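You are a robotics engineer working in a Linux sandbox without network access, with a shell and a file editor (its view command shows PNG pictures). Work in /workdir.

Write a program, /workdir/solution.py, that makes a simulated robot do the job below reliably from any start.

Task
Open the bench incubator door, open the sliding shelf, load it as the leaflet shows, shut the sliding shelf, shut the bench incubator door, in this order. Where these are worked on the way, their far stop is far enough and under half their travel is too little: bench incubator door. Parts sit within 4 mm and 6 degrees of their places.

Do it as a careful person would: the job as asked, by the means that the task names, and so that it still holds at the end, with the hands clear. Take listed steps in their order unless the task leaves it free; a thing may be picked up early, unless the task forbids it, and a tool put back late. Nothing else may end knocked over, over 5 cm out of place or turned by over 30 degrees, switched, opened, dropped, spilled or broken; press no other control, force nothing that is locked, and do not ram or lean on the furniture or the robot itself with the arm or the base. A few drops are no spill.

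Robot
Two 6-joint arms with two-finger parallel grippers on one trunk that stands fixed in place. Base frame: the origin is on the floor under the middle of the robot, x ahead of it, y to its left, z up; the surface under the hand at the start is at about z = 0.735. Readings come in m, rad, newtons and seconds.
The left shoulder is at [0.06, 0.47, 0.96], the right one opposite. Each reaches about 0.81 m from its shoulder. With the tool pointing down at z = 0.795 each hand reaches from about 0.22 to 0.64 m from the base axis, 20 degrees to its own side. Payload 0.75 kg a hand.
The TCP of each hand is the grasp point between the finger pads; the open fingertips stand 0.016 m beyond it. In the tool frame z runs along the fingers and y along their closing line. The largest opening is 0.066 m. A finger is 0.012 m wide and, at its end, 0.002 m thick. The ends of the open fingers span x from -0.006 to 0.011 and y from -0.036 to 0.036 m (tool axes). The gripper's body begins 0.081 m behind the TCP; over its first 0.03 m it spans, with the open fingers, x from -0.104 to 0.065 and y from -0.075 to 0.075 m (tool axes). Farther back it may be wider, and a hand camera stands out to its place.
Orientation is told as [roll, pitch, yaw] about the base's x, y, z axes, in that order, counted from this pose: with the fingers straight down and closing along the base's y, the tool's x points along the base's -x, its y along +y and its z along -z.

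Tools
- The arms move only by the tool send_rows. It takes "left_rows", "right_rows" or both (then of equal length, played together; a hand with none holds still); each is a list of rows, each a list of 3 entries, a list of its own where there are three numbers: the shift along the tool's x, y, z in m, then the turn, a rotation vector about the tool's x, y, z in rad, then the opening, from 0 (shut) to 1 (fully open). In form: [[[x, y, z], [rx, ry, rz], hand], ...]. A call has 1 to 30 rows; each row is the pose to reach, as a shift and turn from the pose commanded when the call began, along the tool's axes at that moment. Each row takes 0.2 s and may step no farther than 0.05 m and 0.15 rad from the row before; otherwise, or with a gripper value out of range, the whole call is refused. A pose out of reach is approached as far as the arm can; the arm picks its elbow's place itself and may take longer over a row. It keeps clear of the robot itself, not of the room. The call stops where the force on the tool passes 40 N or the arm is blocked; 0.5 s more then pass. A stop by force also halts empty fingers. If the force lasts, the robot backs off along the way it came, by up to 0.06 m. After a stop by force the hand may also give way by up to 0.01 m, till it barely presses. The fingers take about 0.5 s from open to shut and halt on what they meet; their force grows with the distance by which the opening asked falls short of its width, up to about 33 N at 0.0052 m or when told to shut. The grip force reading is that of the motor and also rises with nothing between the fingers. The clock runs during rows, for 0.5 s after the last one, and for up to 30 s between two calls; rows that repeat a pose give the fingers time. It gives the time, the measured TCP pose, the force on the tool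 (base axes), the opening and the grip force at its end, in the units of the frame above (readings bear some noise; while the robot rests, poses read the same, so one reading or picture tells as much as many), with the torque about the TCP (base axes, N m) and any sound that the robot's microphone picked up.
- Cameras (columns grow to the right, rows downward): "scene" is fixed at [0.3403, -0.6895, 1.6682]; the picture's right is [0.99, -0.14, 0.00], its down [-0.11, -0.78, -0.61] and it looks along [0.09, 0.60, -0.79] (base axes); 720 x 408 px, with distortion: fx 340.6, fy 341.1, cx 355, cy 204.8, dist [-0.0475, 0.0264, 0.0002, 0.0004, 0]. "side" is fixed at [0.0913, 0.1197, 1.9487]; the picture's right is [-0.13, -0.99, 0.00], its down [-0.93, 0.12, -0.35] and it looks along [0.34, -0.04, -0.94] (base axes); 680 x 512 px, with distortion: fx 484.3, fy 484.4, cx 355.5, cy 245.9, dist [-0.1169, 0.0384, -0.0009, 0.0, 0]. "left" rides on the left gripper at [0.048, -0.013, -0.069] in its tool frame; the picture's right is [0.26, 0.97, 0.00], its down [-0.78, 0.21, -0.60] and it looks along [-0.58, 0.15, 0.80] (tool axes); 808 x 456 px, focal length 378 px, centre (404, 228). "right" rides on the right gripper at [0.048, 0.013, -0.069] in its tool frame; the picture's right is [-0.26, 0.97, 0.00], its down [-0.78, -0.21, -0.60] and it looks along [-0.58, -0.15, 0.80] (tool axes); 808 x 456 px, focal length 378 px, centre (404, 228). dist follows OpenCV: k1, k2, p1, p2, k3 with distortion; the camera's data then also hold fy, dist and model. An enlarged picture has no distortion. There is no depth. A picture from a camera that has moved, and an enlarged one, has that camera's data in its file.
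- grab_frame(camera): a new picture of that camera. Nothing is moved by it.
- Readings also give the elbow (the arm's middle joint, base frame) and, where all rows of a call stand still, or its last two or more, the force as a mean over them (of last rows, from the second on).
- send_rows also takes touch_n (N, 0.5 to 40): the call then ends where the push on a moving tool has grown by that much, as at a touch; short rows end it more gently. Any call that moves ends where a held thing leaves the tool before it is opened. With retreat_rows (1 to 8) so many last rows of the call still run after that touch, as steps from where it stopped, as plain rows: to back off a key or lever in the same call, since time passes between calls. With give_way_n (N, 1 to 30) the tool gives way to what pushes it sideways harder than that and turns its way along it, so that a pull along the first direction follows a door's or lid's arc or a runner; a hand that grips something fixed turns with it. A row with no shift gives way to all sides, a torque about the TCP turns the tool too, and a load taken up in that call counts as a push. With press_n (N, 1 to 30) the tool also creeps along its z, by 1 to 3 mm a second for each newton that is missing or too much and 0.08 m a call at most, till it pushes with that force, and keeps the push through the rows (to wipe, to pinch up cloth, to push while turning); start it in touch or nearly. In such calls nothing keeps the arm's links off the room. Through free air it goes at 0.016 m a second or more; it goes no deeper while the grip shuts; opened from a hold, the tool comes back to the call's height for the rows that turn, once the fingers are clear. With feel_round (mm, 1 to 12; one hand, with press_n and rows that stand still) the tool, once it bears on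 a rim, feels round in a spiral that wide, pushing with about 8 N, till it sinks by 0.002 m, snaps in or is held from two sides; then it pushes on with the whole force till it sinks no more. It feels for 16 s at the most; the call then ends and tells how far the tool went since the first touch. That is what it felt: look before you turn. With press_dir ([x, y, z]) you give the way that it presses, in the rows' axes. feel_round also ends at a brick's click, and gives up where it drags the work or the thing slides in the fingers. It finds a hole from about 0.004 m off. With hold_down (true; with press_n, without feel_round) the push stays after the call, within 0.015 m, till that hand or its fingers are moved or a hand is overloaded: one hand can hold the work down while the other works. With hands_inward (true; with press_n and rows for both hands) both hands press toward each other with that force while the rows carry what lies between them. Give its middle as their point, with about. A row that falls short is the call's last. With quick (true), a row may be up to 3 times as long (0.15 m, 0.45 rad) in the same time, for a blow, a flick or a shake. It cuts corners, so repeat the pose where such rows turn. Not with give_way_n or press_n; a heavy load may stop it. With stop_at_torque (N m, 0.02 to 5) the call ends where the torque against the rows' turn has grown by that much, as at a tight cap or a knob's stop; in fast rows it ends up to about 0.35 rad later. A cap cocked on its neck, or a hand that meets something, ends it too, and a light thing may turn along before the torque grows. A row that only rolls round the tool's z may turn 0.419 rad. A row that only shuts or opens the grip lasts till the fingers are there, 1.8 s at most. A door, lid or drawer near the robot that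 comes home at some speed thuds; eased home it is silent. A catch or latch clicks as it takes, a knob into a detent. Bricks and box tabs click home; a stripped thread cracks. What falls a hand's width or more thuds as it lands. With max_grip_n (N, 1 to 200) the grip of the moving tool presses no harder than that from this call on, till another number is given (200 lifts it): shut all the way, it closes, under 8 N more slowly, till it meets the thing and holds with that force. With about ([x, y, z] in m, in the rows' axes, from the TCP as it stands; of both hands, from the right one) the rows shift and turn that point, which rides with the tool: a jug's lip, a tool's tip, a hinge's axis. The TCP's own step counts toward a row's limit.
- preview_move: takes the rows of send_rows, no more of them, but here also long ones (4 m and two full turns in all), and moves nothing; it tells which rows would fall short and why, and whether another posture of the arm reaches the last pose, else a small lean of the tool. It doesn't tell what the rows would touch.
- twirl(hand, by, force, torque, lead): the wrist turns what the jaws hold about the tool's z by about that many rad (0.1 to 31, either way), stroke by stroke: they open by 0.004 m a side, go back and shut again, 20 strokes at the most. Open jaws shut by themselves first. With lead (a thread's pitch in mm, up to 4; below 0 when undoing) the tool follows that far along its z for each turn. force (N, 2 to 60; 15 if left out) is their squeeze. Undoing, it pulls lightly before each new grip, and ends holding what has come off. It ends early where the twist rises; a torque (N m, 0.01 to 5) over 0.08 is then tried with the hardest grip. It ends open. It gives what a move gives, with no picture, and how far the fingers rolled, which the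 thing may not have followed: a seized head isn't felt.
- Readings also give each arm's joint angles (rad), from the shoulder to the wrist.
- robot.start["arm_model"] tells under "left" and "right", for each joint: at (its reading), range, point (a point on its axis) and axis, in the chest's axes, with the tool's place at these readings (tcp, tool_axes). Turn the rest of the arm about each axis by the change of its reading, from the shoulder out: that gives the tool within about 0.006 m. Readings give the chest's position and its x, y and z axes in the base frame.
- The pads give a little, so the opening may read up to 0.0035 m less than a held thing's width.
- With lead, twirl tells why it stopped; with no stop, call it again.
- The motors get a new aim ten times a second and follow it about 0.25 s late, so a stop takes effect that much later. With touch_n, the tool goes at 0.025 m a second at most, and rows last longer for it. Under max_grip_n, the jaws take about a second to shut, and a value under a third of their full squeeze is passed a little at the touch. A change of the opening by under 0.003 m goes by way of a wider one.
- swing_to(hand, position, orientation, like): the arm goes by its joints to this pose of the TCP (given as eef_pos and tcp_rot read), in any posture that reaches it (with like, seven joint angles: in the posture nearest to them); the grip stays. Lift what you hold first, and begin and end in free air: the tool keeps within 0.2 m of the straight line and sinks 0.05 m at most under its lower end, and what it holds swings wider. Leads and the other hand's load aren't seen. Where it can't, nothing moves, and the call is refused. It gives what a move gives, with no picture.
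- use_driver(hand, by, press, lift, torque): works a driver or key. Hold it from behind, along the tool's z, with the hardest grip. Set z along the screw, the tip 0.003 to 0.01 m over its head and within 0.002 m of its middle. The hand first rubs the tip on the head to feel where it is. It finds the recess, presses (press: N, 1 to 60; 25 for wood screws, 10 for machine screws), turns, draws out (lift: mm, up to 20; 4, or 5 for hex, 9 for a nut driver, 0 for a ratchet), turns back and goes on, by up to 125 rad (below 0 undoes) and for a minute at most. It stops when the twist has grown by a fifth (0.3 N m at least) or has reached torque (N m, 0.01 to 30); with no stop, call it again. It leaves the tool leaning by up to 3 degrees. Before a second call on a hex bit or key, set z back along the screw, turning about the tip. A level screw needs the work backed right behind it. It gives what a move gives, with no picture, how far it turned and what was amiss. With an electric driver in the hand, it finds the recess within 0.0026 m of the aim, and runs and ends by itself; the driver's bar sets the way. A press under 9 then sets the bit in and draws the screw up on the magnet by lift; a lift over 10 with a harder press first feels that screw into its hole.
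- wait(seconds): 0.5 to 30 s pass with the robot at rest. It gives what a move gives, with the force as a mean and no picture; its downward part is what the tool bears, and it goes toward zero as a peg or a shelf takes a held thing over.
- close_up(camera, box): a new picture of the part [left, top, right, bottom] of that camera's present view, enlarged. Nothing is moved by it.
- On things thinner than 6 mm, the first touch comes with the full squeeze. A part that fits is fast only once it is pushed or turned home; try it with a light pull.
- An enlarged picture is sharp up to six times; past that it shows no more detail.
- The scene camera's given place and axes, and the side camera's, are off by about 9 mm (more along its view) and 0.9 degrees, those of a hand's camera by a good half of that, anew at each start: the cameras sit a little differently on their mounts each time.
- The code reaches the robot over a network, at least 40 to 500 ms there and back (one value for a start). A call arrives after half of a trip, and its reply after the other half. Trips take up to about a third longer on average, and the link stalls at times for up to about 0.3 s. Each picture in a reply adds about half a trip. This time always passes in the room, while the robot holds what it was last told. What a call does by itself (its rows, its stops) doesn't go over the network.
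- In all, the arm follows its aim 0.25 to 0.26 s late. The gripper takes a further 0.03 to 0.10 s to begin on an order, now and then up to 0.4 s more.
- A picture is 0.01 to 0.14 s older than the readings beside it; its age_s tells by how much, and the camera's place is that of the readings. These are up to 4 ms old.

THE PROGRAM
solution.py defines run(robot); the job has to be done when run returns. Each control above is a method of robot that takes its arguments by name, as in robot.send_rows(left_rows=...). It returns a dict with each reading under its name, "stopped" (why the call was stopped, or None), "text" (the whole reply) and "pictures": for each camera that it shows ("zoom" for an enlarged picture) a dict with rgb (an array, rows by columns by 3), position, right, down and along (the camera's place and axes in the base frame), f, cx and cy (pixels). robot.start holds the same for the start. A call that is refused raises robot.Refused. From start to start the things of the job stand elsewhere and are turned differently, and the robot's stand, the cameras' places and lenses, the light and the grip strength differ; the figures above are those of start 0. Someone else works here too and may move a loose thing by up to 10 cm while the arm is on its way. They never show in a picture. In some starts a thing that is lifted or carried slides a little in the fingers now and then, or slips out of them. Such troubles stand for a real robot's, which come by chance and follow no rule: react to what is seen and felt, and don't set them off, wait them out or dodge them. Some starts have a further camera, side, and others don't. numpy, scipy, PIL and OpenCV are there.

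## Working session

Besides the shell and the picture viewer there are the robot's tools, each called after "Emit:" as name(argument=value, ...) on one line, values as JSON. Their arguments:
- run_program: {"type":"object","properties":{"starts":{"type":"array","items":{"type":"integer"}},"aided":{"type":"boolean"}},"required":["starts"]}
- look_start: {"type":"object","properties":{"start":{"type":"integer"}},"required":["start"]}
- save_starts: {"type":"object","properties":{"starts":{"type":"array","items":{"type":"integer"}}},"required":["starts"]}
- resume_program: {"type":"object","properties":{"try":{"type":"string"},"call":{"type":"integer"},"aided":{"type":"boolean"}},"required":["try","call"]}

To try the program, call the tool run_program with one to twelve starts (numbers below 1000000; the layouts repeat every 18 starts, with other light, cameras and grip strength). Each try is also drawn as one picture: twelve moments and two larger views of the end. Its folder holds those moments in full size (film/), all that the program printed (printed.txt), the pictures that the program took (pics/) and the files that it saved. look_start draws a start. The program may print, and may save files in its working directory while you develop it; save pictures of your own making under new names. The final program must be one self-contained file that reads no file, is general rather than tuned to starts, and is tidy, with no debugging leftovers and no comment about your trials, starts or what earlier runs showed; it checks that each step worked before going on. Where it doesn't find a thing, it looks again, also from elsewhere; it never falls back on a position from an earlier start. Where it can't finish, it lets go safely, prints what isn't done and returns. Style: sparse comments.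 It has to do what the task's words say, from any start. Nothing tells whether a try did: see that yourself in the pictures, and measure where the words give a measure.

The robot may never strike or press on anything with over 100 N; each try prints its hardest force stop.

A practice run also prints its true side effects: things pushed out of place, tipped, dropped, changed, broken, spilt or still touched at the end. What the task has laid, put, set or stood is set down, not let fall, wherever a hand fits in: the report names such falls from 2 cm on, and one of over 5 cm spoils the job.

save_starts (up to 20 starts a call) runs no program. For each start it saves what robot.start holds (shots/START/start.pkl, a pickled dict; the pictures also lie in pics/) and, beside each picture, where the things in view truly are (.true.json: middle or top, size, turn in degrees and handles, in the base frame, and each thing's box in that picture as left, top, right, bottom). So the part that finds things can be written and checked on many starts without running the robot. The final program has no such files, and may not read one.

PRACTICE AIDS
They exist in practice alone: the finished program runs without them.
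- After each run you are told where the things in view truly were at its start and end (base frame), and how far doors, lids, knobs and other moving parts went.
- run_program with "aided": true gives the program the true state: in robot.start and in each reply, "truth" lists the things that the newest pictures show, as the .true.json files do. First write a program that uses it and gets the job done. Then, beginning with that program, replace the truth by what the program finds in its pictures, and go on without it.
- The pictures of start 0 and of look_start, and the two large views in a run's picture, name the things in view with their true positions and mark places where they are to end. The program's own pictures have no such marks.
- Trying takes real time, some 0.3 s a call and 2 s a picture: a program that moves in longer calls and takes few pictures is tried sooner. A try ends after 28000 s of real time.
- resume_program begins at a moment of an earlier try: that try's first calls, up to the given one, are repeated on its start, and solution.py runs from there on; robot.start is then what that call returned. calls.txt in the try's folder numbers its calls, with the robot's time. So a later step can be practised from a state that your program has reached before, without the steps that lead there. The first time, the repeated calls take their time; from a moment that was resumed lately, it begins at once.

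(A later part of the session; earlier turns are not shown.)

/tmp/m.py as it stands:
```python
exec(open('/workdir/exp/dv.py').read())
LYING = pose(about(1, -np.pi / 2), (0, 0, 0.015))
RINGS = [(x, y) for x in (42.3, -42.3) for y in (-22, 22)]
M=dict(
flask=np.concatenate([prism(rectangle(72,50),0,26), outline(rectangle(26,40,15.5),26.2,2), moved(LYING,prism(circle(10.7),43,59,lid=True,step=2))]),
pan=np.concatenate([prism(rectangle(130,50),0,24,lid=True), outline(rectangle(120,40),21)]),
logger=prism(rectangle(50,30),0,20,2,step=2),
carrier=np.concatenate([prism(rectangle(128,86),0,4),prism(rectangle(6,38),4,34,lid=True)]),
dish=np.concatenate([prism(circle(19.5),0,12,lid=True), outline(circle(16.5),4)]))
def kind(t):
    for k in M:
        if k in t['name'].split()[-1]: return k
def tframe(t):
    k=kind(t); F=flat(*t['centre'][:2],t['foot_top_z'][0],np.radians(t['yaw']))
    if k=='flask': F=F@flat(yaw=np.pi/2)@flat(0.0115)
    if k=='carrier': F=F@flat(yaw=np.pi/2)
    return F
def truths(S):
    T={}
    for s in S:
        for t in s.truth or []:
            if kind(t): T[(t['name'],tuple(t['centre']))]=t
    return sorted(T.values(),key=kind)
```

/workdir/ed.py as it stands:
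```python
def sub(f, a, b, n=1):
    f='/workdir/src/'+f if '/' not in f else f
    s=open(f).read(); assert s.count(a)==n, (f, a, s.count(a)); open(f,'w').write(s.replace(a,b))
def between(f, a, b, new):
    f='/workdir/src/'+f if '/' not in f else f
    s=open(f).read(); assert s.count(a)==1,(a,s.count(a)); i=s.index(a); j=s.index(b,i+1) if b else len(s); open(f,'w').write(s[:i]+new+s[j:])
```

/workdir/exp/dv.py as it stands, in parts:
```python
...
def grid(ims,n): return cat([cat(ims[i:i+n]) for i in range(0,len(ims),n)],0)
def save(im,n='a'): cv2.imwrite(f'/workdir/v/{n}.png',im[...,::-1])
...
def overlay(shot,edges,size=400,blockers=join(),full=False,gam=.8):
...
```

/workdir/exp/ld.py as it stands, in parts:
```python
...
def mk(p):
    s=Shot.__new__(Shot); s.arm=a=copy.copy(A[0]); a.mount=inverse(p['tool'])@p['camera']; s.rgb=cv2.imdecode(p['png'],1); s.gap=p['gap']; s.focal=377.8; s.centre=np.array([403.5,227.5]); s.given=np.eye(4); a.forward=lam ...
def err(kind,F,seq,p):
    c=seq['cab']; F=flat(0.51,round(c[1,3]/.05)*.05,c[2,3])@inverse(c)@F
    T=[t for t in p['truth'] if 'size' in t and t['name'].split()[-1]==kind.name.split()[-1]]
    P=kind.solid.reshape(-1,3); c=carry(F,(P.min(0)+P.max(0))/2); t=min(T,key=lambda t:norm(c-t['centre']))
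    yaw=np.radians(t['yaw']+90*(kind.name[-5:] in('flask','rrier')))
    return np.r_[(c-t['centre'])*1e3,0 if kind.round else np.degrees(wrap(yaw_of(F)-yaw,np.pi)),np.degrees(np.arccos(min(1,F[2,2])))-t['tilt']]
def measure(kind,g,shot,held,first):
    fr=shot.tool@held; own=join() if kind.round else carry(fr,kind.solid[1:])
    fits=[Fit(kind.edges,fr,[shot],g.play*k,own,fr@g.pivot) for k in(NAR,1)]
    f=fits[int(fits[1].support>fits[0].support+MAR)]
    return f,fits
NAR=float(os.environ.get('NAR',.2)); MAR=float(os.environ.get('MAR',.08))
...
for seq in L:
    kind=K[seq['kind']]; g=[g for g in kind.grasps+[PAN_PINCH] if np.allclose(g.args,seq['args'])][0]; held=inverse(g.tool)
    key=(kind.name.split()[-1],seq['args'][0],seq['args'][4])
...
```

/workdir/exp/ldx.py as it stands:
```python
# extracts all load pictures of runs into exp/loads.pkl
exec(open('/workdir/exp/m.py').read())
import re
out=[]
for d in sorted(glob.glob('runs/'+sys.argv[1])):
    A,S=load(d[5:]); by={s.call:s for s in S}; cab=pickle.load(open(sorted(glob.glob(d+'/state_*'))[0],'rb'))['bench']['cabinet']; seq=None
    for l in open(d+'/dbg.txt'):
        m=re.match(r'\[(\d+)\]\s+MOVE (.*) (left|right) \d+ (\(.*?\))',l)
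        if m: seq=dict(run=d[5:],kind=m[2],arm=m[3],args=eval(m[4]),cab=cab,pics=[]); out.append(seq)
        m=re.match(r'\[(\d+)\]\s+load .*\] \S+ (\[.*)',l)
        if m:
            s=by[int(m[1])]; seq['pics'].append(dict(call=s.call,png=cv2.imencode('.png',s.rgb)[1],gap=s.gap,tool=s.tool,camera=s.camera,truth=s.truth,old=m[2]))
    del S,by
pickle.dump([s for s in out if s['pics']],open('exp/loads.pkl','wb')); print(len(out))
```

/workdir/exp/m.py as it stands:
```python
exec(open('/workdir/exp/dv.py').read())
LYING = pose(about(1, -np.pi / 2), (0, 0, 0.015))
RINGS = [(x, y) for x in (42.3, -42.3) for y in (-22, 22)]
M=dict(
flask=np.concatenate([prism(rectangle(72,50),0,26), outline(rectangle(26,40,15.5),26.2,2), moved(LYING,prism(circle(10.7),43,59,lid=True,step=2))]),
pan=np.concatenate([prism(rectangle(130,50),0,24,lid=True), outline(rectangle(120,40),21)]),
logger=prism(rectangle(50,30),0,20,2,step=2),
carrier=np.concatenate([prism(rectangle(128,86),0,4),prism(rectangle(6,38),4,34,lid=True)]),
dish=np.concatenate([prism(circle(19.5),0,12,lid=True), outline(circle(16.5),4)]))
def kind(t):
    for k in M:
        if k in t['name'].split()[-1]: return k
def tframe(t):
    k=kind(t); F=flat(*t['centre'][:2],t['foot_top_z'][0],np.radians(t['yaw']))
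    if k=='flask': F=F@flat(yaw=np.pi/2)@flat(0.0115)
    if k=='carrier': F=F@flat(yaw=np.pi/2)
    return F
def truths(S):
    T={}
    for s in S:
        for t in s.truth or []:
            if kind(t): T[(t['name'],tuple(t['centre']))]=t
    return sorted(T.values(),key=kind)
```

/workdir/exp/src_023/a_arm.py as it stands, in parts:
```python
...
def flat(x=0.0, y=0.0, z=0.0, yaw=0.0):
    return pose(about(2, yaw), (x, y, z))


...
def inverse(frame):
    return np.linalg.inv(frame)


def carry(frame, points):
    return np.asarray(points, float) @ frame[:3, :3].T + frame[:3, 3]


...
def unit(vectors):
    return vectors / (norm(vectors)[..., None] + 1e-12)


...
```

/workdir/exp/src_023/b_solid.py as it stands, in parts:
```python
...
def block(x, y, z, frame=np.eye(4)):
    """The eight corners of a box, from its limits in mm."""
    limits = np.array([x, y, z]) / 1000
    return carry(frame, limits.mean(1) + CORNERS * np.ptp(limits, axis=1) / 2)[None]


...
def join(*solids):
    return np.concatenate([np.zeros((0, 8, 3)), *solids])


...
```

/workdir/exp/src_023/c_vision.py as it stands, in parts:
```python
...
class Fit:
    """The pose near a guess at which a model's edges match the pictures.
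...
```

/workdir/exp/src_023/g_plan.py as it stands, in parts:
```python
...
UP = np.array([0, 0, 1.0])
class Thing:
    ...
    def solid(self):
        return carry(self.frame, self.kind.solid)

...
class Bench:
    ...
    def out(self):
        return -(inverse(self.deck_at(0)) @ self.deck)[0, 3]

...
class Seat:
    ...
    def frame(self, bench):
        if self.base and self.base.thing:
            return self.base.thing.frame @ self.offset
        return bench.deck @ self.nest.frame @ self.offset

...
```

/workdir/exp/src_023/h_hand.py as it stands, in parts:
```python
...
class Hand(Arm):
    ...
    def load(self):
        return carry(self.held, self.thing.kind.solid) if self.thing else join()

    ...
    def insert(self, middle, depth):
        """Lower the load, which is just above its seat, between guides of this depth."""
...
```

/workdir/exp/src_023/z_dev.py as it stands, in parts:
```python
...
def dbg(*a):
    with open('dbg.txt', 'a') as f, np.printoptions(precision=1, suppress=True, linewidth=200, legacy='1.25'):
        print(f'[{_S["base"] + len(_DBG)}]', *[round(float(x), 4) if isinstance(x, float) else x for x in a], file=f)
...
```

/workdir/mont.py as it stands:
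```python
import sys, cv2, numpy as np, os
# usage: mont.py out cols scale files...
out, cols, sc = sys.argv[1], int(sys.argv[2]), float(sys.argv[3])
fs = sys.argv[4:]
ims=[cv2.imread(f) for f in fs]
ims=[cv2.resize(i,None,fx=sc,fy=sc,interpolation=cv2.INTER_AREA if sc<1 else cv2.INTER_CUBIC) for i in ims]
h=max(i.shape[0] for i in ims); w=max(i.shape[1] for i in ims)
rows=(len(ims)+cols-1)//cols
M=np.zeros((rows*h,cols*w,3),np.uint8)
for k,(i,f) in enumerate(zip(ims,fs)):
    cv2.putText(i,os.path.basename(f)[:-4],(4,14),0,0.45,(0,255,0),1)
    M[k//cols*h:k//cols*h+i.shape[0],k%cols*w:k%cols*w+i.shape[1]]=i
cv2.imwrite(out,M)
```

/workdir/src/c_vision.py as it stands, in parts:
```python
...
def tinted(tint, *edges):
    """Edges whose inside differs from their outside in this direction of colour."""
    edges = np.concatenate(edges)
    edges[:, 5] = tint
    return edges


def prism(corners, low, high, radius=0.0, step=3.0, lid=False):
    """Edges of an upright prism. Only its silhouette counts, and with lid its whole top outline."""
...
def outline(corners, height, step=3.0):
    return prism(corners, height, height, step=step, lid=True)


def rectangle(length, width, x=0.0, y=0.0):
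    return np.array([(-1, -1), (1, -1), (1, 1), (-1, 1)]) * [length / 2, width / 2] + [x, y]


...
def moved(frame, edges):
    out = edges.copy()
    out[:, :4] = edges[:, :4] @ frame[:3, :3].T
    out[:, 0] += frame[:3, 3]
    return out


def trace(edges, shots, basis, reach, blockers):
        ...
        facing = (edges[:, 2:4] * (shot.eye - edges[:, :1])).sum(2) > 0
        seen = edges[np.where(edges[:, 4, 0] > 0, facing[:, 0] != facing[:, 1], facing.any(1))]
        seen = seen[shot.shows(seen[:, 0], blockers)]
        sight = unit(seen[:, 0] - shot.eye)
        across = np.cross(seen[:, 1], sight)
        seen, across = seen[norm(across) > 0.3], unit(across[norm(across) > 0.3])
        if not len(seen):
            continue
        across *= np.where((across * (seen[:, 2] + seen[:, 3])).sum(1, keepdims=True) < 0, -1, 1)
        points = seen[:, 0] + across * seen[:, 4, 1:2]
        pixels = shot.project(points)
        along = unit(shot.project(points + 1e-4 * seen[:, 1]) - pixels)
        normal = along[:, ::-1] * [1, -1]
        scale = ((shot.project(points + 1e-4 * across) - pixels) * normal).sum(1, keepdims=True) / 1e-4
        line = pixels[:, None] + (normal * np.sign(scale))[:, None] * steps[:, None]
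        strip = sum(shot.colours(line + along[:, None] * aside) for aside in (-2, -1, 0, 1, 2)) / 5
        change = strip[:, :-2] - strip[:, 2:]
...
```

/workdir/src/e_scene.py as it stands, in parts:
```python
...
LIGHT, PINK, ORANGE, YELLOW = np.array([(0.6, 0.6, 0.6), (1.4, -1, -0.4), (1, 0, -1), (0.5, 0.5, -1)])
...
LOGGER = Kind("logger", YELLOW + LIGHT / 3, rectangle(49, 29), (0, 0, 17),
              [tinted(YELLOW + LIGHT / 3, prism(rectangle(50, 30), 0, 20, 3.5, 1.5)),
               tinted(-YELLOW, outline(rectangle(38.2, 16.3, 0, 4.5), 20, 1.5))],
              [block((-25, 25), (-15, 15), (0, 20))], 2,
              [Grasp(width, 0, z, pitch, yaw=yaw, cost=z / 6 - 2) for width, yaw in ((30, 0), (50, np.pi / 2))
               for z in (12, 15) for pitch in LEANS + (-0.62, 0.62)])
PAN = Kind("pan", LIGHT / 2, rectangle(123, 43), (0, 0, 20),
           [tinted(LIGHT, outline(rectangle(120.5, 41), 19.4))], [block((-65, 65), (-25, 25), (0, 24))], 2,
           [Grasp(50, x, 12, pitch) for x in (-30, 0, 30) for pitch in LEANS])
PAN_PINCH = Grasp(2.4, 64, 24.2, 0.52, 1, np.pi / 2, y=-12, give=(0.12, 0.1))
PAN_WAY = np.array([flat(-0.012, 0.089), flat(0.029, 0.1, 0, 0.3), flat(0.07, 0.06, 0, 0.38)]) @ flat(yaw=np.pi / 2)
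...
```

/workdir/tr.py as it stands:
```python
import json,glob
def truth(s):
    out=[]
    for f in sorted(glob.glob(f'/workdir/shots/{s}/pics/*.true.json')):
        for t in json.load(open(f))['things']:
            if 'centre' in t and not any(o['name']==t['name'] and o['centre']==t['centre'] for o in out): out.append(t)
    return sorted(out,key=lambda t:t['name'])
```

View /workdir/v/a.png

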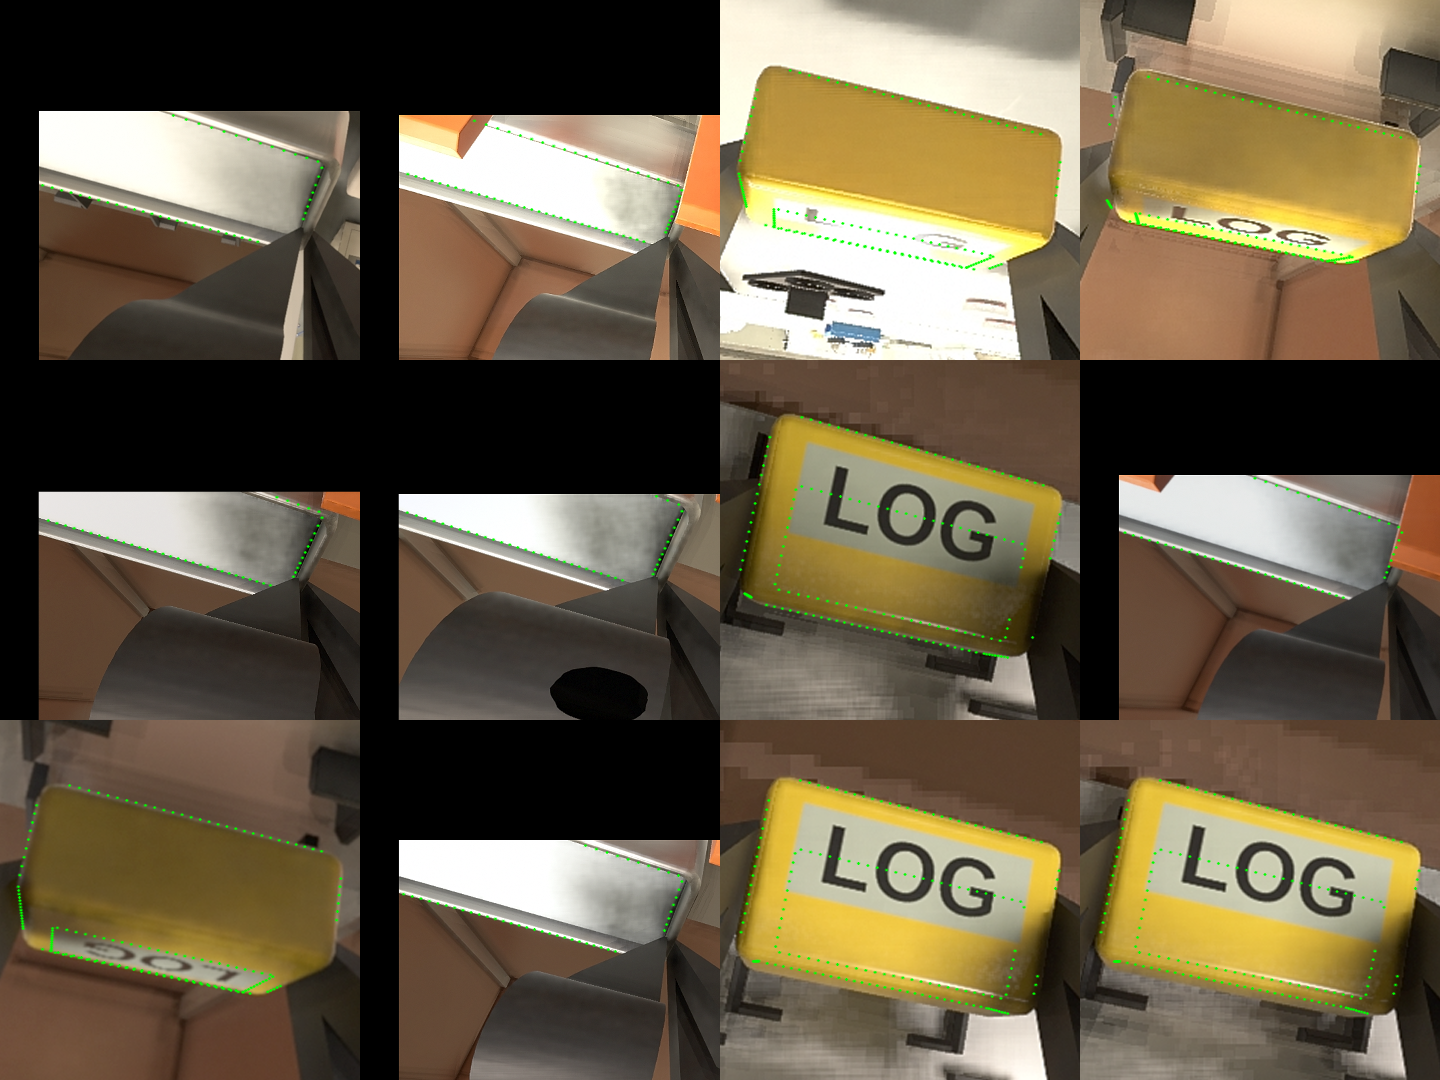

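```bash
cd /workdir; export OMP_NUM_THREADS=1; cat exp/opt.py; python3 - <<'E'
import tr
print([[t['yaw'] for t in tr.truth(s) if 'logger' in t['name']] for s in range(18)] if isinstance(tr.truth(0),list) else tr.truth(0).keys())
E
cat > exp/o4.py <<'E'
exec(open('/workdir/exp/m.py').read())
A,S=load('016_start4',cal='/workdir/runs/015_start4/cal.pkl')
t=[t for t in truths(S) if kind(t)=='pan'][0]; sh=S[7:10]
f=max((Fit(PAN.edges,flat(.003)@tframe(t)@flat(yaw=y),sh,[.006,.006,.003,0,0,.05]) for y in(0,np.pi/2)),key=lambda f:f.support); print(f.support,f.frame[:3,3])
ims=[overlay(s,moved(f.frame,np.concatenate([PAN.edges,prism(rectangle(130,50),0,24)])),480) for s in sh]
A,S=load('023_start9'); s=[s for s in S if s.call==735][0]
save(grid(ims,3))
E
python3 exp/o4.py; grep -l leaf exp/*.py; ls v
```

```text
def refit(edges,F,shots,free,blockers=join(),width=1.0):
    profiles,effects=trace(moved(F,edges),shots,F,5,blockers); step=np.zeros(6); prior=np.diag(9/(np.array(free)+1e-7)**2)
    for w in (2,1.5,width,width):
        pl,we=nearest_peaks(profiles,effects@step,w); step=np.linalg.solve(effects.T*we@effects+prior,effects.T*we@pl)
    return F@twist(step),nearest_peaks(profiles,effects@step,width)[1].mean()
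def optimise(model,P,inst,free,steps=(1,.5,.25,.12)):
    def score(P,keep=False):
        E=model(**P); tot=0
        for it in inst:
            F,s=refit(E,it[0],it[1],free,*it[2:]); tot+=s
            if keep: it[0]=F
        return tot/len(inst)
    for st in steps:
        score(P,True); best=score(P,True)
        for k in P:
            for sg in (1,-1):
                ok=False
                while True:
                    Q={**P,k:round(P[k]+sg*st,2)}; s=score(Q)
                    if s>best+1e-4: best,P,ok=s,Q,True
                    else: break
                if ok: break
        print(round(best,3),P,flush=True)
    return P
[[-116.0], [-143.0], [107.0], [170.0], [-68.0], [-120.0], [-48.0], [150.0], [161.0], [97.0], [84.0], [108.0], [2.0], [-151.0], [-82.0], [-64.0], [-102.0], [8.0]]
0.7477554765388286 [0.39 0.09 0.74]
a.png
b.png
c.png
carrier.png
dish.png
flask.png
logger.png
pan.png
scene0.png
scene1.png
scene2.png
side0.png
side1.png
side2.png
```

View /workdir/v/a.png

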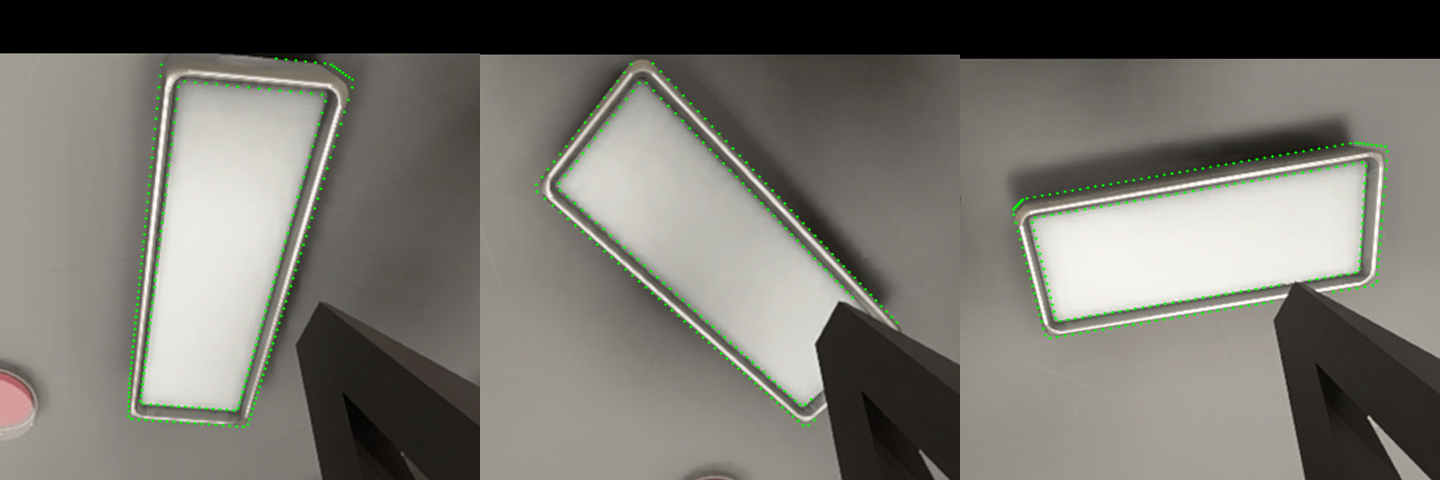

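```bash
cd /workdir; export OMP_NUM_THREADS=1; cat > /tmp/e.py <<'E'
import sys; sys.path.insert(0,'/workdir')
from ed import *
sub('c_vision.py','''(across * (seen[:, 2] + seen[:, 3])).sum(1''','''(across * (seen[:, 2] * seen[:, 4, :1] + seen[:, 3])).sum(1''')
sub('/workdir/exp/ld.py','''    fits=[Fit(kind.edges,fr,[shot],g.play*k,own,fr@g.pivot) for k in(NAR,1)]
''','''    fits=[max((Fit(moved(t,kind.edges),fr,[shot],g.play*k,own,fr@g.pivot) for t in kind.turns[:1+(kind is LOGGER)]),key=lambda f:f.support) for k in(NAR,1)]
''')
sub('/workdir/exp/ld.py','held=inverse(g.tool)','held=inverse(flat(z=.0035*(g is PAN_PINCH))@g.tool)')
E
python3 /tmp/e.py; python3 exp/ld.py
cat > exp/o4.py <<'E'
exec(open('/workdir/exp/m.py').read()); exec(open('/workdir/exp/opt.py').read())
import re
def model(wl=120.5,ww=41,wz=19.4,L=129,W=49,H=24,r=1.2,t=2.4):
    wick=tinted(LIGHT,outline(rectangle(wl,ww),wz)); wick[:,2]=unit(UP-2*wick[:,3])
    rim=prism(rectangle(L,W),0,H,r); rim=rim[(rim[:,2,2]>0)&((np.abs(rim[:,0,0])<.059)|(np.abs(rim[:,0,1])<.019))]
    return np.concatenate([wick,rim])
inst=[]
A,S=load('016_start4',cal='/workdir/runs/015_start4/cal.pkl')
t=[t for t in truths(S) if kind(t)=='pan'][0]; sh=S[7:10]
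f=max((Fit(PAN.edges,flat(.003)@tframe(t)@flat(yaw=y),sh,[.006,.006,.003,0,0,.05]) for y in(0,np.pi/2)),key=lambda f:f.support); inst.append([f.frame,sh])
for d in '0125789':
    A,S=load('023_start'+d); txt=open(f'runs/023_start{d}/dbg.txt').read(); i=txt.index('(2.4, 64')
    cs=[int(c) for c in re.findall(r'\[(\d+)\]\s+fit pan',txt[i:])[:2]]; sh=[s for s in S if s.call in cs]
    t=[t for t in truths(sh) if kind(t)=='pan'][0]
    f=max((Fit(PAN.edges,flat(.003)@tframe(t)@flat(yaw=y),sh[:1],[.006,.006,.004,0,0,.05]) for y in(0,np.pi/2)),key=lambda f:f.support); inst.append([f.frame,sh]); print(d,cs,f.support)
pickle.dump([(i[0],[(s.rgb,s.tool,s.camera,s.free) for s in i[1]]) for i in inst],open('exp/pans.pkl','wb'))
save(grid([overlay(i[1][1],moved(i[0],np.concatenate([PAN.edges,prism(rectangle(129,49),0,24,1.2)])),480) for i in inst[1:7]],3))
E
python3 exp/o4.py
```

```text
('carrier', 6, 0) 23 new rms [0.7  1.84 1.12 0.3  0.43] max [2.  3.9 2.2 0.6 1.1] old rms [0.88 1.94 1.33 0.29] max [2.5 3.8 3.4 0.6] sup [0.28 0.36 0.58]
('dish', 38.5, 0) 109 new rms [0.78 1.16 0.8  0.   0.67] max [1.9 2.8 2.1 0.  2.9] old rms [0.8  1.17 0.72 0.  ] max [1.9 2.8 2.2 0. ] sup [0.28 0.38 0.45]
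('pan', 50, 0) 15 new rms [1.27 1.61 0.98 0.26 0.59] max [2.7 3.6 2.1 0.5 1.2] old rms [1.19 2.17 0.88 0.28] max [2.5 6.2 2.  0.5] sup [0.58 0.66 0.76]
('pan', 2.4, 1) 45 new rms [0.94 1.29 1.33 0.58 1.42] max [2.  2.9 2.7 1.3 4. ] old rms [1.55 1.4  1.12 0.67] max [3.5 3.1 2.8 2. ] sup [0.76 0.79 0.82]
('logger', 30, 0) 2 new rms [0.5  0.03 1.88 0.19 0.25] max [0.6 0.  2.5 0.3 0.4] old rms [0.67 0.   1.79 0.  ] max [0.9 0.  2.5 0. ] sup [0.53 0.54 0.58]
('logger', 50, 0) 24 new rms [1.1  1.4  0.71 0.31 0.57] max [2.9 3.4 1.4 0.6 1. ] old rms [0.91 1.41 0.76 0.35] max [1.9 3.5 1.6 0.7] sup [0.47 0.53 0.6 ]
('flask', 50, 1) 15 new rms [0.34 0.75 0.59 0.13 0.58] max [0.6 1.2 1.1 0.2 1. ] old rms [0.32 0.74 0.58 0.18] max [0.6 1.2 1.1 0.3] sup [0.55 0.56 0.6 ]
('flask', 50, 0) 11 new rms [0.51 1.17 0.51 0.39 0.42] max [1.  2.5 0.9 0.9 0.8] old rms [0.52 1.22 0.54 0.27] max [1.  2.4 0.9 0.6] sup [0.66 0.68 0.79]
('flask', 21, 0) 41 new rms [0.8  1.2  0.87 0.5  0.45] max [1.5 2.4 1.7 1.5 0.8] old rms [2.45 1.22 1.71 1.03] max [7.  2.9 6.  3.6] sup [0.67 0.75 0.81]
('flask', 21, 1) 4 new rms [0.81 0.53 0.63 0.34 1.8 ] max [1.1 0.9 0.9 0.6 2.7] old rms [1.62 1.23 2.54 1.93] max [2.3 1.6 3.4 2.8] sup [0.41 0.43 0.53]
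0 [247, 249] 0.8002153452574875
1 [182, 184] 0.8746259722204289
2 [222, 224] 0.9154681907137949
5 [230, 232] 0.8808820148986409
7 [245, 247] 0.8159453170181619
8 [268, 270] 0.7965088614794772
9 [229, 231] 0.9217677893089843
```

View /workdir/v/a.png

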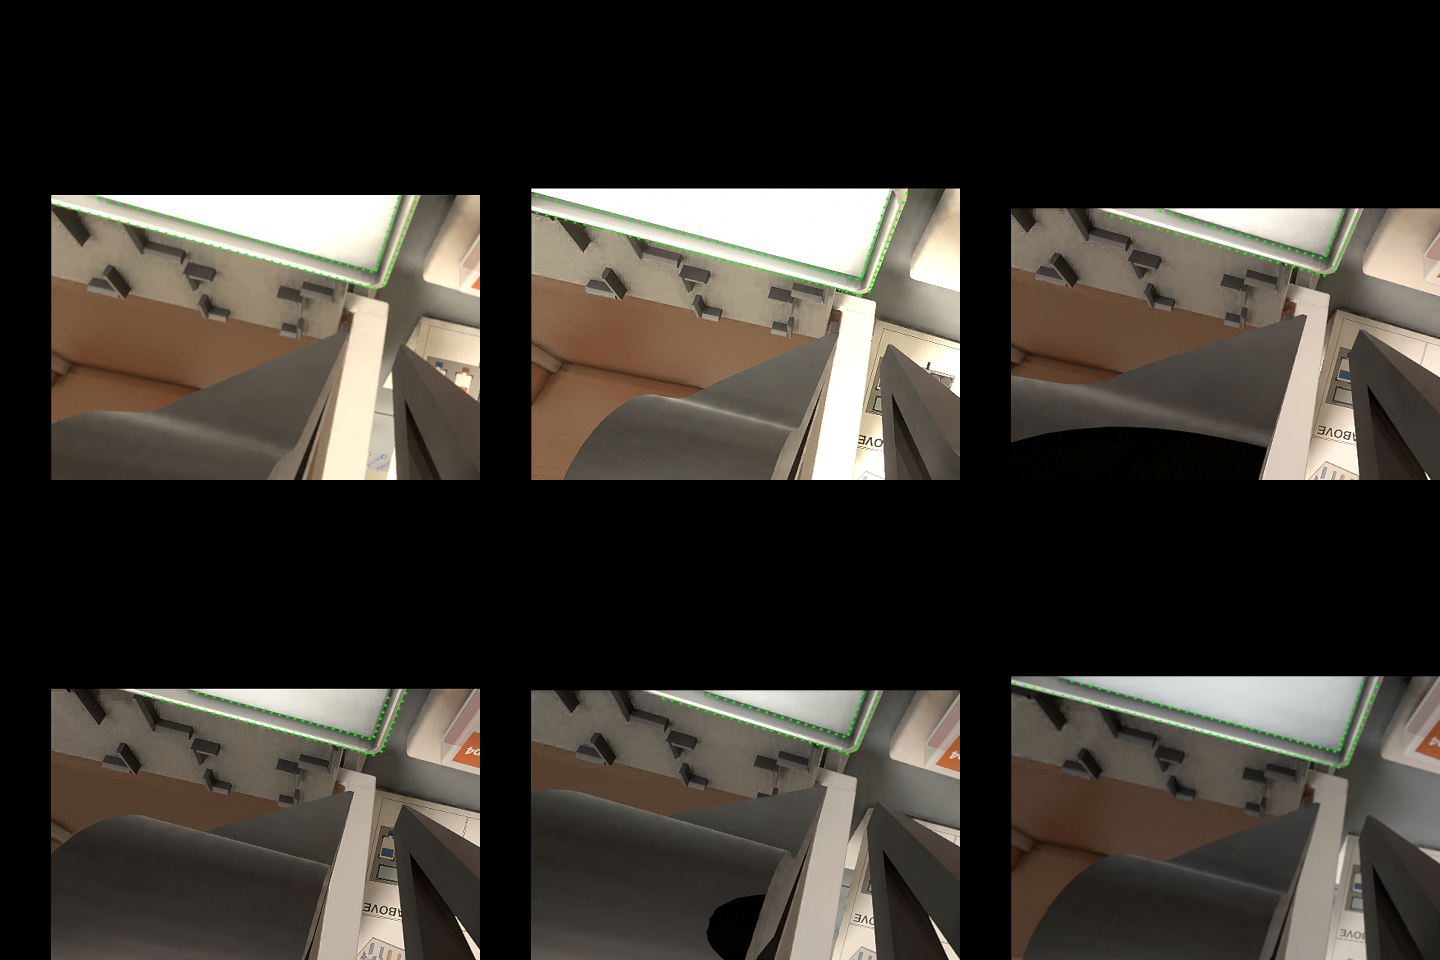

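```bash
cd /workdir; export OMP_NUM_THREADS=1; cat > exp/o5.py <<'E'
src=open('/workdir/exp/ld.py').read(); exec(src[:src.index('R={}')])
def model(wl=120.5,ww=41,wz=19.4,L=129.5,W=49.5,H=24,r=1.2,t=2.4,outer=1,inner=1,k=2):
    wick=tinted(LIGHT,outline(rectangle(wl,ww),wz)); wick[:,2]=unit(UP-k*wick[:,3]); 
    rim=prism(rectangle(L,W),0,H,r); keep=(rim[:,2,2]>0)&((np.abs(rim[:,0,0])<.059)|(np.abs(rim[:,0,1])<.019)); rim=rim[keep]
    inn=tinted(-LIGHT,rim.copy()); inn[:,2]=unit(k*UP+rim[:,3]*0)*1; inn[:,3]=unit(UP-k*rim[:,3])
    return wick,rim[:len(rim)*outer],inn[:len(inn)*inner]
WALLS=join(*[block(*a,(0,23.5)) for a in (((-65,65),(22.6,25)),((-65,65),(-25,-22.6)),((62.6,65),(-25,25)),((-65,-62.6),(-25,25)))])
seqs=[s for s in L if s['kind']=='pan']
for s in seqs:
    for p in s['pics']: p['s']=mk(p)
def test(walls=1,show=0,**P):
    w,r,i=model(**P); w[:,2]=UP; PAN.edges=np.concatenate([w,r,i]); PAN.solid=join(PAN.solid[:1],WALLS[:4*walls]); out=[]; ims=[]
    for pin in(1,0):
      R=[]
      for seq in seqs:
        g=[g for g in PAN.grasps+[PAN_PINCH] if np.allclose(g.args,seq['args'])][0]; held=inverse(flat(z=.0035*(g is PAN_PINCH))@g.tool)
        if (g is PAN_PINCH)!=pin: continue
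        for n,p in enumerate(seq['pics']):
            s=p['s']; f,_=measure(PAN,g,s,held,0); held=inverse(s.tool)@f.frame; R.append(np.r_[err(PAN,f.frame,seq,p),f.support])
            if show and pin and n==1: ims.append(overlay(s,moved(f.frame,PAN.edges),808,carry(f.frame,PAN.solid[1:]),True)[:200,:470])
      R=np.array(R); out.append(np.sqrt((R**2).mean(0)))
    print(walls,P,*out,flush=True)
    if show: save(grid(ims[:9],3))
test(0,outer=0,inner=0); test(1,outer=0,inner=0); test(1,outer=1,inner=0); test(1,outer=0,inner=1); test(1,show=1)
for P in(dict(W=50.5,L=130.5),dict(W=48.5,L=128.5),dict(H=23),dict(H=25),dict(wz=20.5),dict(wz=18.5),dict(ww=40,wl=120),dict(r=.7)): test(**P)
E
python3 exp/o5.py
```

```text
0 {'outer': 0, 'inner': 0} [0.93 1.24 1.28 0.55 1.48 0.82] [1.23 1.58 1.07 0.3  0.61 0.76]
1 {'outer': 0, 'inner': 0} [0.76 1.18 1.48 1.01 1.02 0.79] [1.23 1.58 1.06 0.3  0.61 0.76]
1 {'outer': 1, 'inner': 0} [4.04 1.44 1.57 2.25 3.46 0.74] [1.4  1.58 1.2  0.34 0.61 0.67]
1 {'outer': 0, 'inner': 1} [0.87 1.05 1.44 0.5  0.85 0.82] [1.2  1.51 1.07 0.3  0.63 0.76]
1 {} [4.31 1.49 1.85 1.8  2.63 0.74] [1.43 1.7  1.21 0.34 0.6  0.67]
1 {'W': 50.5, 'L': 130.5} [1.81 1.38 1.1  0.76 1.58 0.81] [1.06 1.4  0.96 0.29 0.65 0.6 ]
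1 {'W': 48.5, 'L': 128.5} [5.42 1.32 3.63 1.67 2.85 0.6 ] [0.99 2.06 0.97 0.29 0.64 0.6 ]
1 {'H': 23} [1.64 1.15 1.33 1.14 1.7  0.78] [1.2  1.66 1.19 0.32 0.65 0.63]
1 {'H': 25} [2.14 1.21 2.13 1.   3.08 0.6 ] [1.18 1.56 0.89 0.33 0.62 0.61]
1 {'wz': 20.5} [2.92 1.25 1.18 1.7  0.74 0.76] [0.83 1.69 1.58 0.31 0.64 0.64]
1 {'wz': 18.5} [2.97 1.23 2.16 1.04 2.99 0.69] [1.23 1.6  1.26 0.34 0.8  0.63]
1 {'ww': 40, 'wl': 120} [1.79 1.37 0.82 1.3  1.73 0.78] [0.98 1.96 1.14 0.3  0.7  0.6 ]
1 {'r': 0.7} [2.43 1.3  1.14 1.59 1.09 0.77] [1.22 1.72 1.22 0.27 0.59 0.68]
```

View /workdir/v/a.png

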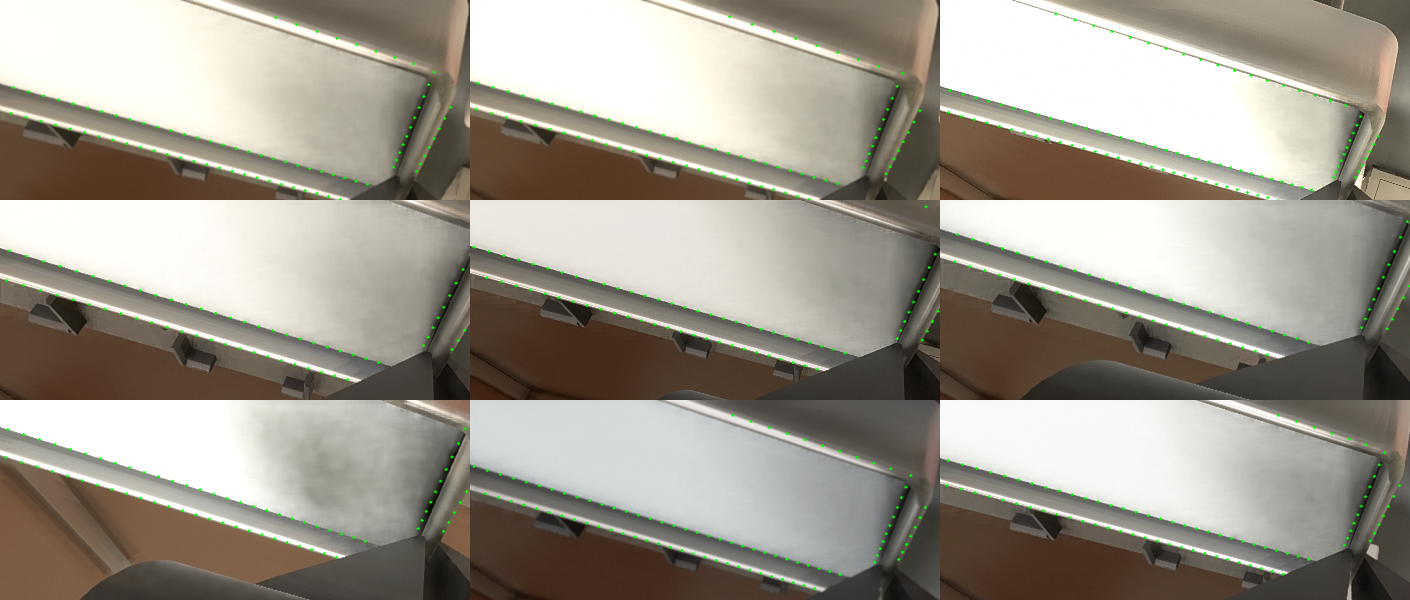

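```bash
cd /workdir; export OMP_NUM_THREADS=1; python3 - <<'E'
s=open('/workdir/exp/o5.py').read()
a=s.index('def model'); b=s.index('seqs=')
s=s[:a]+'''def model(wl=120.5,ww=41,wz=19.4,W=45,H=23.5):
    e=tinted(LIGHT,outline(rectangle(wl,ww),wz),outline(rectangle(W+80,W),H)); e[:,3]=unit(2*e[:,3]-UP); top=e[:,0,2]>.022
    e[~top,4,0]=1; e[top,2]=e[top,3]
    return e
'''+s[b:]
s=s.replace("w,r,i=model(**P); w[:,2]=UP; PAN.edges=np.concatenate([w,r,i]); PAN.solid=join(PAN.solid[:1],WALLS[:4*walls]);","PAN.edges=model(**P);")
s=s[:s.index('test(0,outer')]+'''for wz in(19.4,20.4):
  for W,H in((45,23.5),(46,23.5),(47,23.5),(45,22.5)):
    for ww in(41,40.3): test(wz=wz,W=W,H=H,ww=ww)
'''
open('/workdir/exp/o5.py','w').write(s)
E
python3 exp/o5.py; grep -h 'CHECK' runs/023*/dbg.txt | awk '$4>190 && $4<230 && $4!=196' | sed 's/  */ /g' | cut -c1-200
```

```text
1 {'wz': 19.4, 'W': 45, 'H': 23.5, 'ww': 41} [0.95 1.21 1.43 0.68 0.91 0.82] [1.23 1.58 1.06 0.3  0.61 0.75]
1 {'wz': 19.4, 'W': 45, 'H': 23.5, 'ww': 40.3} [1.02 1.25 1.71 1.12 3.54 0.81] [1.27 2.68 1.25 0.31 0.65 0.74]
1 {'wz': 19.4, 'W': 46, 'H': 23.5, 'ww': 41} [1.16 1.18 1.31 1.04 1.21 0.81] [1.22 1.55 1.06 0.3  0.61 0.76]
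1 {'wz': 19.4, 'W': 46, 'H': 23.5, 'ww': 40.3} [0.99 1.28 1.36 0.71 1.12 0.81] [1.29 2.68 1.27 0.31 0.66 0.75]
1 {'wz': 19.4, 'W': 47, 'H': 23.5, 'ww': 41} [1.2  1.27 1.33 0.95 1.07 0.8 ] [1.21 1.53 1.06 0.3  0.62 0.76]
1 {'wz': 19.4, 'W': 47, 'H': 23.5, 'ww': 40.3} [1.08 1.29 1.24 0.94 0.99 0.81] [1.28 2.66 1.26 0.31 0.66 0.75]
1 {'wz': 19.4, 'W': 45, 'H': 22.5, 'ww': 41} [1.02 1.22 1.41 0.72 1.41 0.81] [1.22 1.55 1.06 0.3  0.61 0.76]
1 {'wz': 19.4, 'W': 45, 'H': 22.5, 'ww': 40.3} [1.25 1.24 1.26 0.95 0.91 0.81] [1.29 2.68 1.27 0.31 0.66 0.75]
1 {'wz': 20.4, 'W': 45, 'H': 23.5, 'ww': 41} [1.07 1.24 1.98 0.77 1.53 0.81] [1.21 2.29 1.62 0.3  0.65 0.76]
1 {'wz': 20.4, 'W': 45, 'H': 23.5, 'ww': 40.3} [1.38 1.24 1.65 0.94 3.06 0.82] [1.22 2.62 0.99 0.31 0.59 0.76]
1 {'wz': 20.4, 'W': 46, 'H': 23.5, 'ww': 41} [1.08 1.28 1.83 0.97 1.37 0.81] [1.22 2.3  1.61 0.29 0.63 0.76]
1 {'wz': 20.4, 'W': 46, 'H': 23.5, 'ww': 40.3} [0.78 1.26 1.76 0.42 1.6  0.81] [1.2  2.6  0.99 0.31 0.6  0.75]
1 {'wz': 20.4, 'W': 47, 'H': 23.5, 'ww': 41} [1.57 1.24 1.13 1.01 2.43 0.78] [1.21 2.29 1.62 0.3  0.63 0.76]
1 {'wz': 20.4, 'W': 47, 'H': 23.5, 'ww': 40.3} [0.99 1.24 1.5  0.58 1.49 0.82] [1.19 2.58 0.99 0.31 0.6  0.75]
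1 {'wz': 20.4, 'W': 45, 'H': 22.5, 'ww': 41} [1.17 1.2  1.76 1.01 1.57 0.81] [1.21 2.3  1.61 0.3  0.63 0.76]
1 {'wz': 20.4, 'W': 45, 'H': 22.5, 'ww': 40.3} [1.53 1.31 1.6  1.27 1.5  0.8 ] [1.2  2.59 0.99 0.31 0.6  0.75]
[351] CHECK 0.75 216 [ -1.9 0.9 0.8 -19.4 33.5 -2.3] [0.3, 1.1, 0.7] 0.0deg tilt0 seat [0.3, 1.6, -0.5] 0.0deg tilt0 err [ 0.1 -0.4 1.2] 1.6473
[684] CHECK 0.51 200 [ 0.1 -0.5 -0.8 17.5 -41. -0. ] [0.9, 0.8, 0.1] 0.0deg tilt0 seat [1.7, 1.2, -0.4] 0.0deg tilt0 err [-0.8 -0.4 0.6] 1.2177
[776] CHECK 0.56 198 [ 1.8 0.4 -0.6 9.3 -36.6 0. ] [0.4, 0.6, -0.2] 0.0deg tilt0 seat [-1.4, 1.8, -0.4] 0.0deg tilt0 err [ 1.8 -1.2 0.2] 0.6028
[217] CHECK 0.93 214 [-0.1 1.5 0.9 16.9 17.4 -3.5] [-1.7, -1.2, -0.2] -0.0deg tilt0 seat [-0.1, -0.5, -2.1] 0.1deg tilt0 err [-1.7 -0.6 1.9] 2.4631
[254] CHECK 0.69 205 [ -1.2 -0.4 -2.2 -33.6 0.9 3.5] [1.8, -1.6, -2.4] 0.4deg tilt0 seat [2.0, -1.5, -1.3] 0.1deg tilt0 err [-0.1 -0.1 -1.1] 0.289
[513] CHECK 0.72 200 [-0.3 1. -0.7 -1.5 1.9 -0. ] [0.1, -0.8, -0.5] 0.0deg tilt0 seat [-0.2, -0.6, -1.3] 0.0deg tilt0 err [ 0.4 -0.3 0.8] 1.0945
[261] CHECK 0.86 207 [ 0.8 0.7 -0.9 33.5 4.6 -2.2] [-0.2, -1.7, -0.9] -0.2deg tilt0 seat [1.4, -2.3, -0.9] 0.0deg tilt0 err [-1.6 0.6 0. ] 0.5218
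[275] CHECK 0.74 198 [ -1.6 -0.5 4. -16.1 61.2 16.9] [-1.0, -0.1, 0.4] 0.3deg tilt4 seat [-2.2, -0.0, -4.7] -0.9deg tilt4 err [ 1.2 -0.1 5.1] 8.4063
[304] CHECK 0.82 216 [-0.8 -0.1 -0. -0.7 16.4 -4.4] [-0.4, -0.0, -0.7] -0.1deg tilt0 seat [-0.9, -0.0, -0.7] 0.1deg tilt0 err [0.6 0. 0. ] 0.4642
[595] CHECK 0.65 200 [ 0.9 -0.8 -1.3 -17.7 -9.1 -0. ] [-0.6, -0.6, -1.1] 0.0deg tilt0 seat [-0.2, 0.5, -0.7] 0.0deg tilt0 err [-0.4 -1.1 -0.4] -0.1541
[298] CHECK 0.81 204 [ 1.9 0.8 -0.9 5.9 -5.8 -7.9] [-0.6, 0.6, 0.8] -0.4deg tilt0 seat [-1.1, 0.4, -0.4] -0.0deg tilt0 err [0.4 0.2 1.1] 1.3179
[264] CHECK 0.74 216 [ -1. -0.6 -0.1 -13.9 34. 0.5] [-0.7, -0.5, -0.9] -0.3deg tilt0 seat [-0.8, -0.0, -0.1] -0.1deg tilt0 err [ 0.1 -0.5 -0.7] 0.7795
[476] CHECK 0.73 192 [-1.3 -1. -1.2 1.7 31.2 -0. ] [-0.7, -0.6, 0.2] 0.0deg tilt0 seat [0.4, 0.1, -0.1] 0.0deg tilt0 err [-1.1 -0.8 0.3] 0.9598
[613] CHECK 0.76 200 [-1. 0.3 -0.4 6.3 38.9 0. ] [0.2, -0.1, 0.3] 0.0deg tilt0 seat [0.8, 0.9, 0.2] 0.0deg tilt0 err [-0.6 -1. 0.1] 0.4595
```

```bash
cd /workdir; export OMP_NUM_THREADS=1; ls runs | tr '\n' ' '; ls runs/001*/pics runs/002*/pics | grep png | tr '\n' ' '; grep -n "close_up\|grab" runs/00[12]*/calls.txt | cut -c1-160 | head -30
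```

```text
004_start0 004_start10 004_start6 005_start13 005_start2 005_start4 006_start4 007_start4 008_start4 009_start4 010_start4 011_start4 012_start4 013_start4 014_start4 015_start13 015_start2 015_start4 015_start7 016_start4 017_start4 018_start0 018_start17 018_start4 018_start6 019_start17 019_start4 019_start6 020_start4 021_start4 022_start4 023_start0 023_start1 023_start2 023_start3 023_start5 023_start7 023_start8 023_start9 ls: cannot access 'runs/001*/pics': No such file or directory
ls: cannot access 'runs/002*/pics': No such file or directory
grep: runs/00[12]*/calls.txt: No such file or directory
```

```bash
cd /workdir; ls runs/004_start*/pics | grep png | tr '\n' ' '; cut -c1-140 runs/004_start10/calls.txt | head; f=$(ls runs/004_start10/pics/*zoom*.png | head -4); python3 mont.py v/a.png 2 1.0 $f; python3 -c "
from PIL import Image; print(Image.open('v/a.png').size)"
```

```text
000_left.png 000_right.png 000_scene.png 000_side.png 004_left.png 007_left.png 009_left.png 011_left.png 013_left.png 016_left.png 018_left.png 020_left.png 023_left.png 025_left.png 028_left.png 030_left.png 033_left.png 036_left.png 038_left.png 041_left.png 043_left.png 046_left.png 048_left.png 051_left.png 053_left.png 056_left.png 058_left.png 061_left.png 063_left.png 066_left.png 068_left.png 071_left.png 073_left.png 076_left.png 078_left.png 081_left.png 083_left.png 085_left.png 088_left.png 090_left.png 093_left.png 095_left.png 097_left.png 100_left.png 102_left.png 104_left.png 107_left.png 109_left.png 111_left.png 114_left.png 116_left.png 119_left.png 121_left.png 123_left.png 126_left.png 128_left.png 130_left.png 132_left.png 134_left.png 136_left.png 139_left.png 141_left.png 143_left.png 145_left.png 147_left.png 149_left.png 152_left.png 154_left.png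 156_left.png 158_left.png 160_left.png 162_left.png 164_left.png 166_left.png 169_left.png 171_left.png 173_left.png 175_left.png 177_left.png 179_left.png 000_left.png 000_right.png 000_scene.png 000_side.png 004_left.png 007_left.png 009_left.png 011_left.png 013_left.png 016_left.png 018_left.png 020_left.png 023_left.png 025_left.png 028_left.png 030_left.png 033_left.png 036_left.png 038_left.png 041_left.png 043_left.png 046_left.png 048_left.png 050_left.png 053_left.png 055_left.png 058_left.png 060_left.png 062_left.png 065_left.png 067_left.png 070_left.png 072_left.png 075_left.png 077_left.png 080_left.png 082_left.png 084_left.png 087_left.png 089_left.png 092_left.png 094_left.png 096_left.png 099_left.png 101_left.png 103_left.png 106_left.png 108_left.png 110_left.png 113_left.png 115_left.png 118_left.png 120_left.png 122_left.png 125_left.png 127_left.png 129_left.png 131_left.png 133_left.png 135_left.png 138_left.png 140_left.png 142_left.png 144_left.png 146_left.png 148_left.png 150_left.png 152_left.png 155_left.png 157_left.png 159_left.png 161_left.png 163_left.png 165_left.png 167_left.png 169_left.png 172_left.png 174_left.png 176_left.png 178_left.png 000_left.png 000_right.png 000_scene.png 000_side.png 004_left.png 007_left.png 009_left.png 011_left.png 013_left.png 016_left.png 018_left.png 020_left.png 023_left.png 025_left.png 028_left.png 030_left.png 033_left.png 036_left.png 038_left.png 041_left.png 043_left.png 046_left.png 048_left.png 050_left.png 053_left.png 055_left.png 058_left.png 060_left.png 062_left.png 065_left.png 067_left.png 070_left.png 072_left.png 075_left.png 077_left.png 080_left.png 082_left.png 084_left.png 087_left.png 089_left.png 092_left.png 094_left.png 096_left.png 099_left.png 101_left.png 103_left.png 106_left.png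 108_left.png 110_left.png 113_left.png 115_left.png 118_left.png 120_left.png 122_left.png 125_left.png 127_left.png 129_left.png 131_left.png 133_left.png 135_left.png 138_left.png 140_left.png 142_left.png 144_left.png 146_left.png 148_left.png 150_left.png 152_left.png 155_left.png 157_left.png 159_left.png 161_left.png 163_left.png 165_left.png 167_left.png 169_left.png 172_left.png 174_left.png 176_left.png 178_left.png 1 2.0 s swing_to
2 3.4 s swing_to
3 4.7 s send_rows
4 4.7 s grab_frame
5 6.2 s send_rows
6 6.2 s grab_frame
7 7.6 s send_rows
8 7.7 s grab_frame
9 9.1 s send_rows
10 9.2 s grab_frame
(1410, 600)ls: cannot access 'runs/004_start10/pics/*zoom*.png': No such file or directory
Traceback (most recent call last):
  File "/workdir/mont.py", line 7, in <module>
    h=max(i.shape[0] for i in ims); w=max(i.shape[1] for i in ims)
ValueError: max() iterable argument is empty
```

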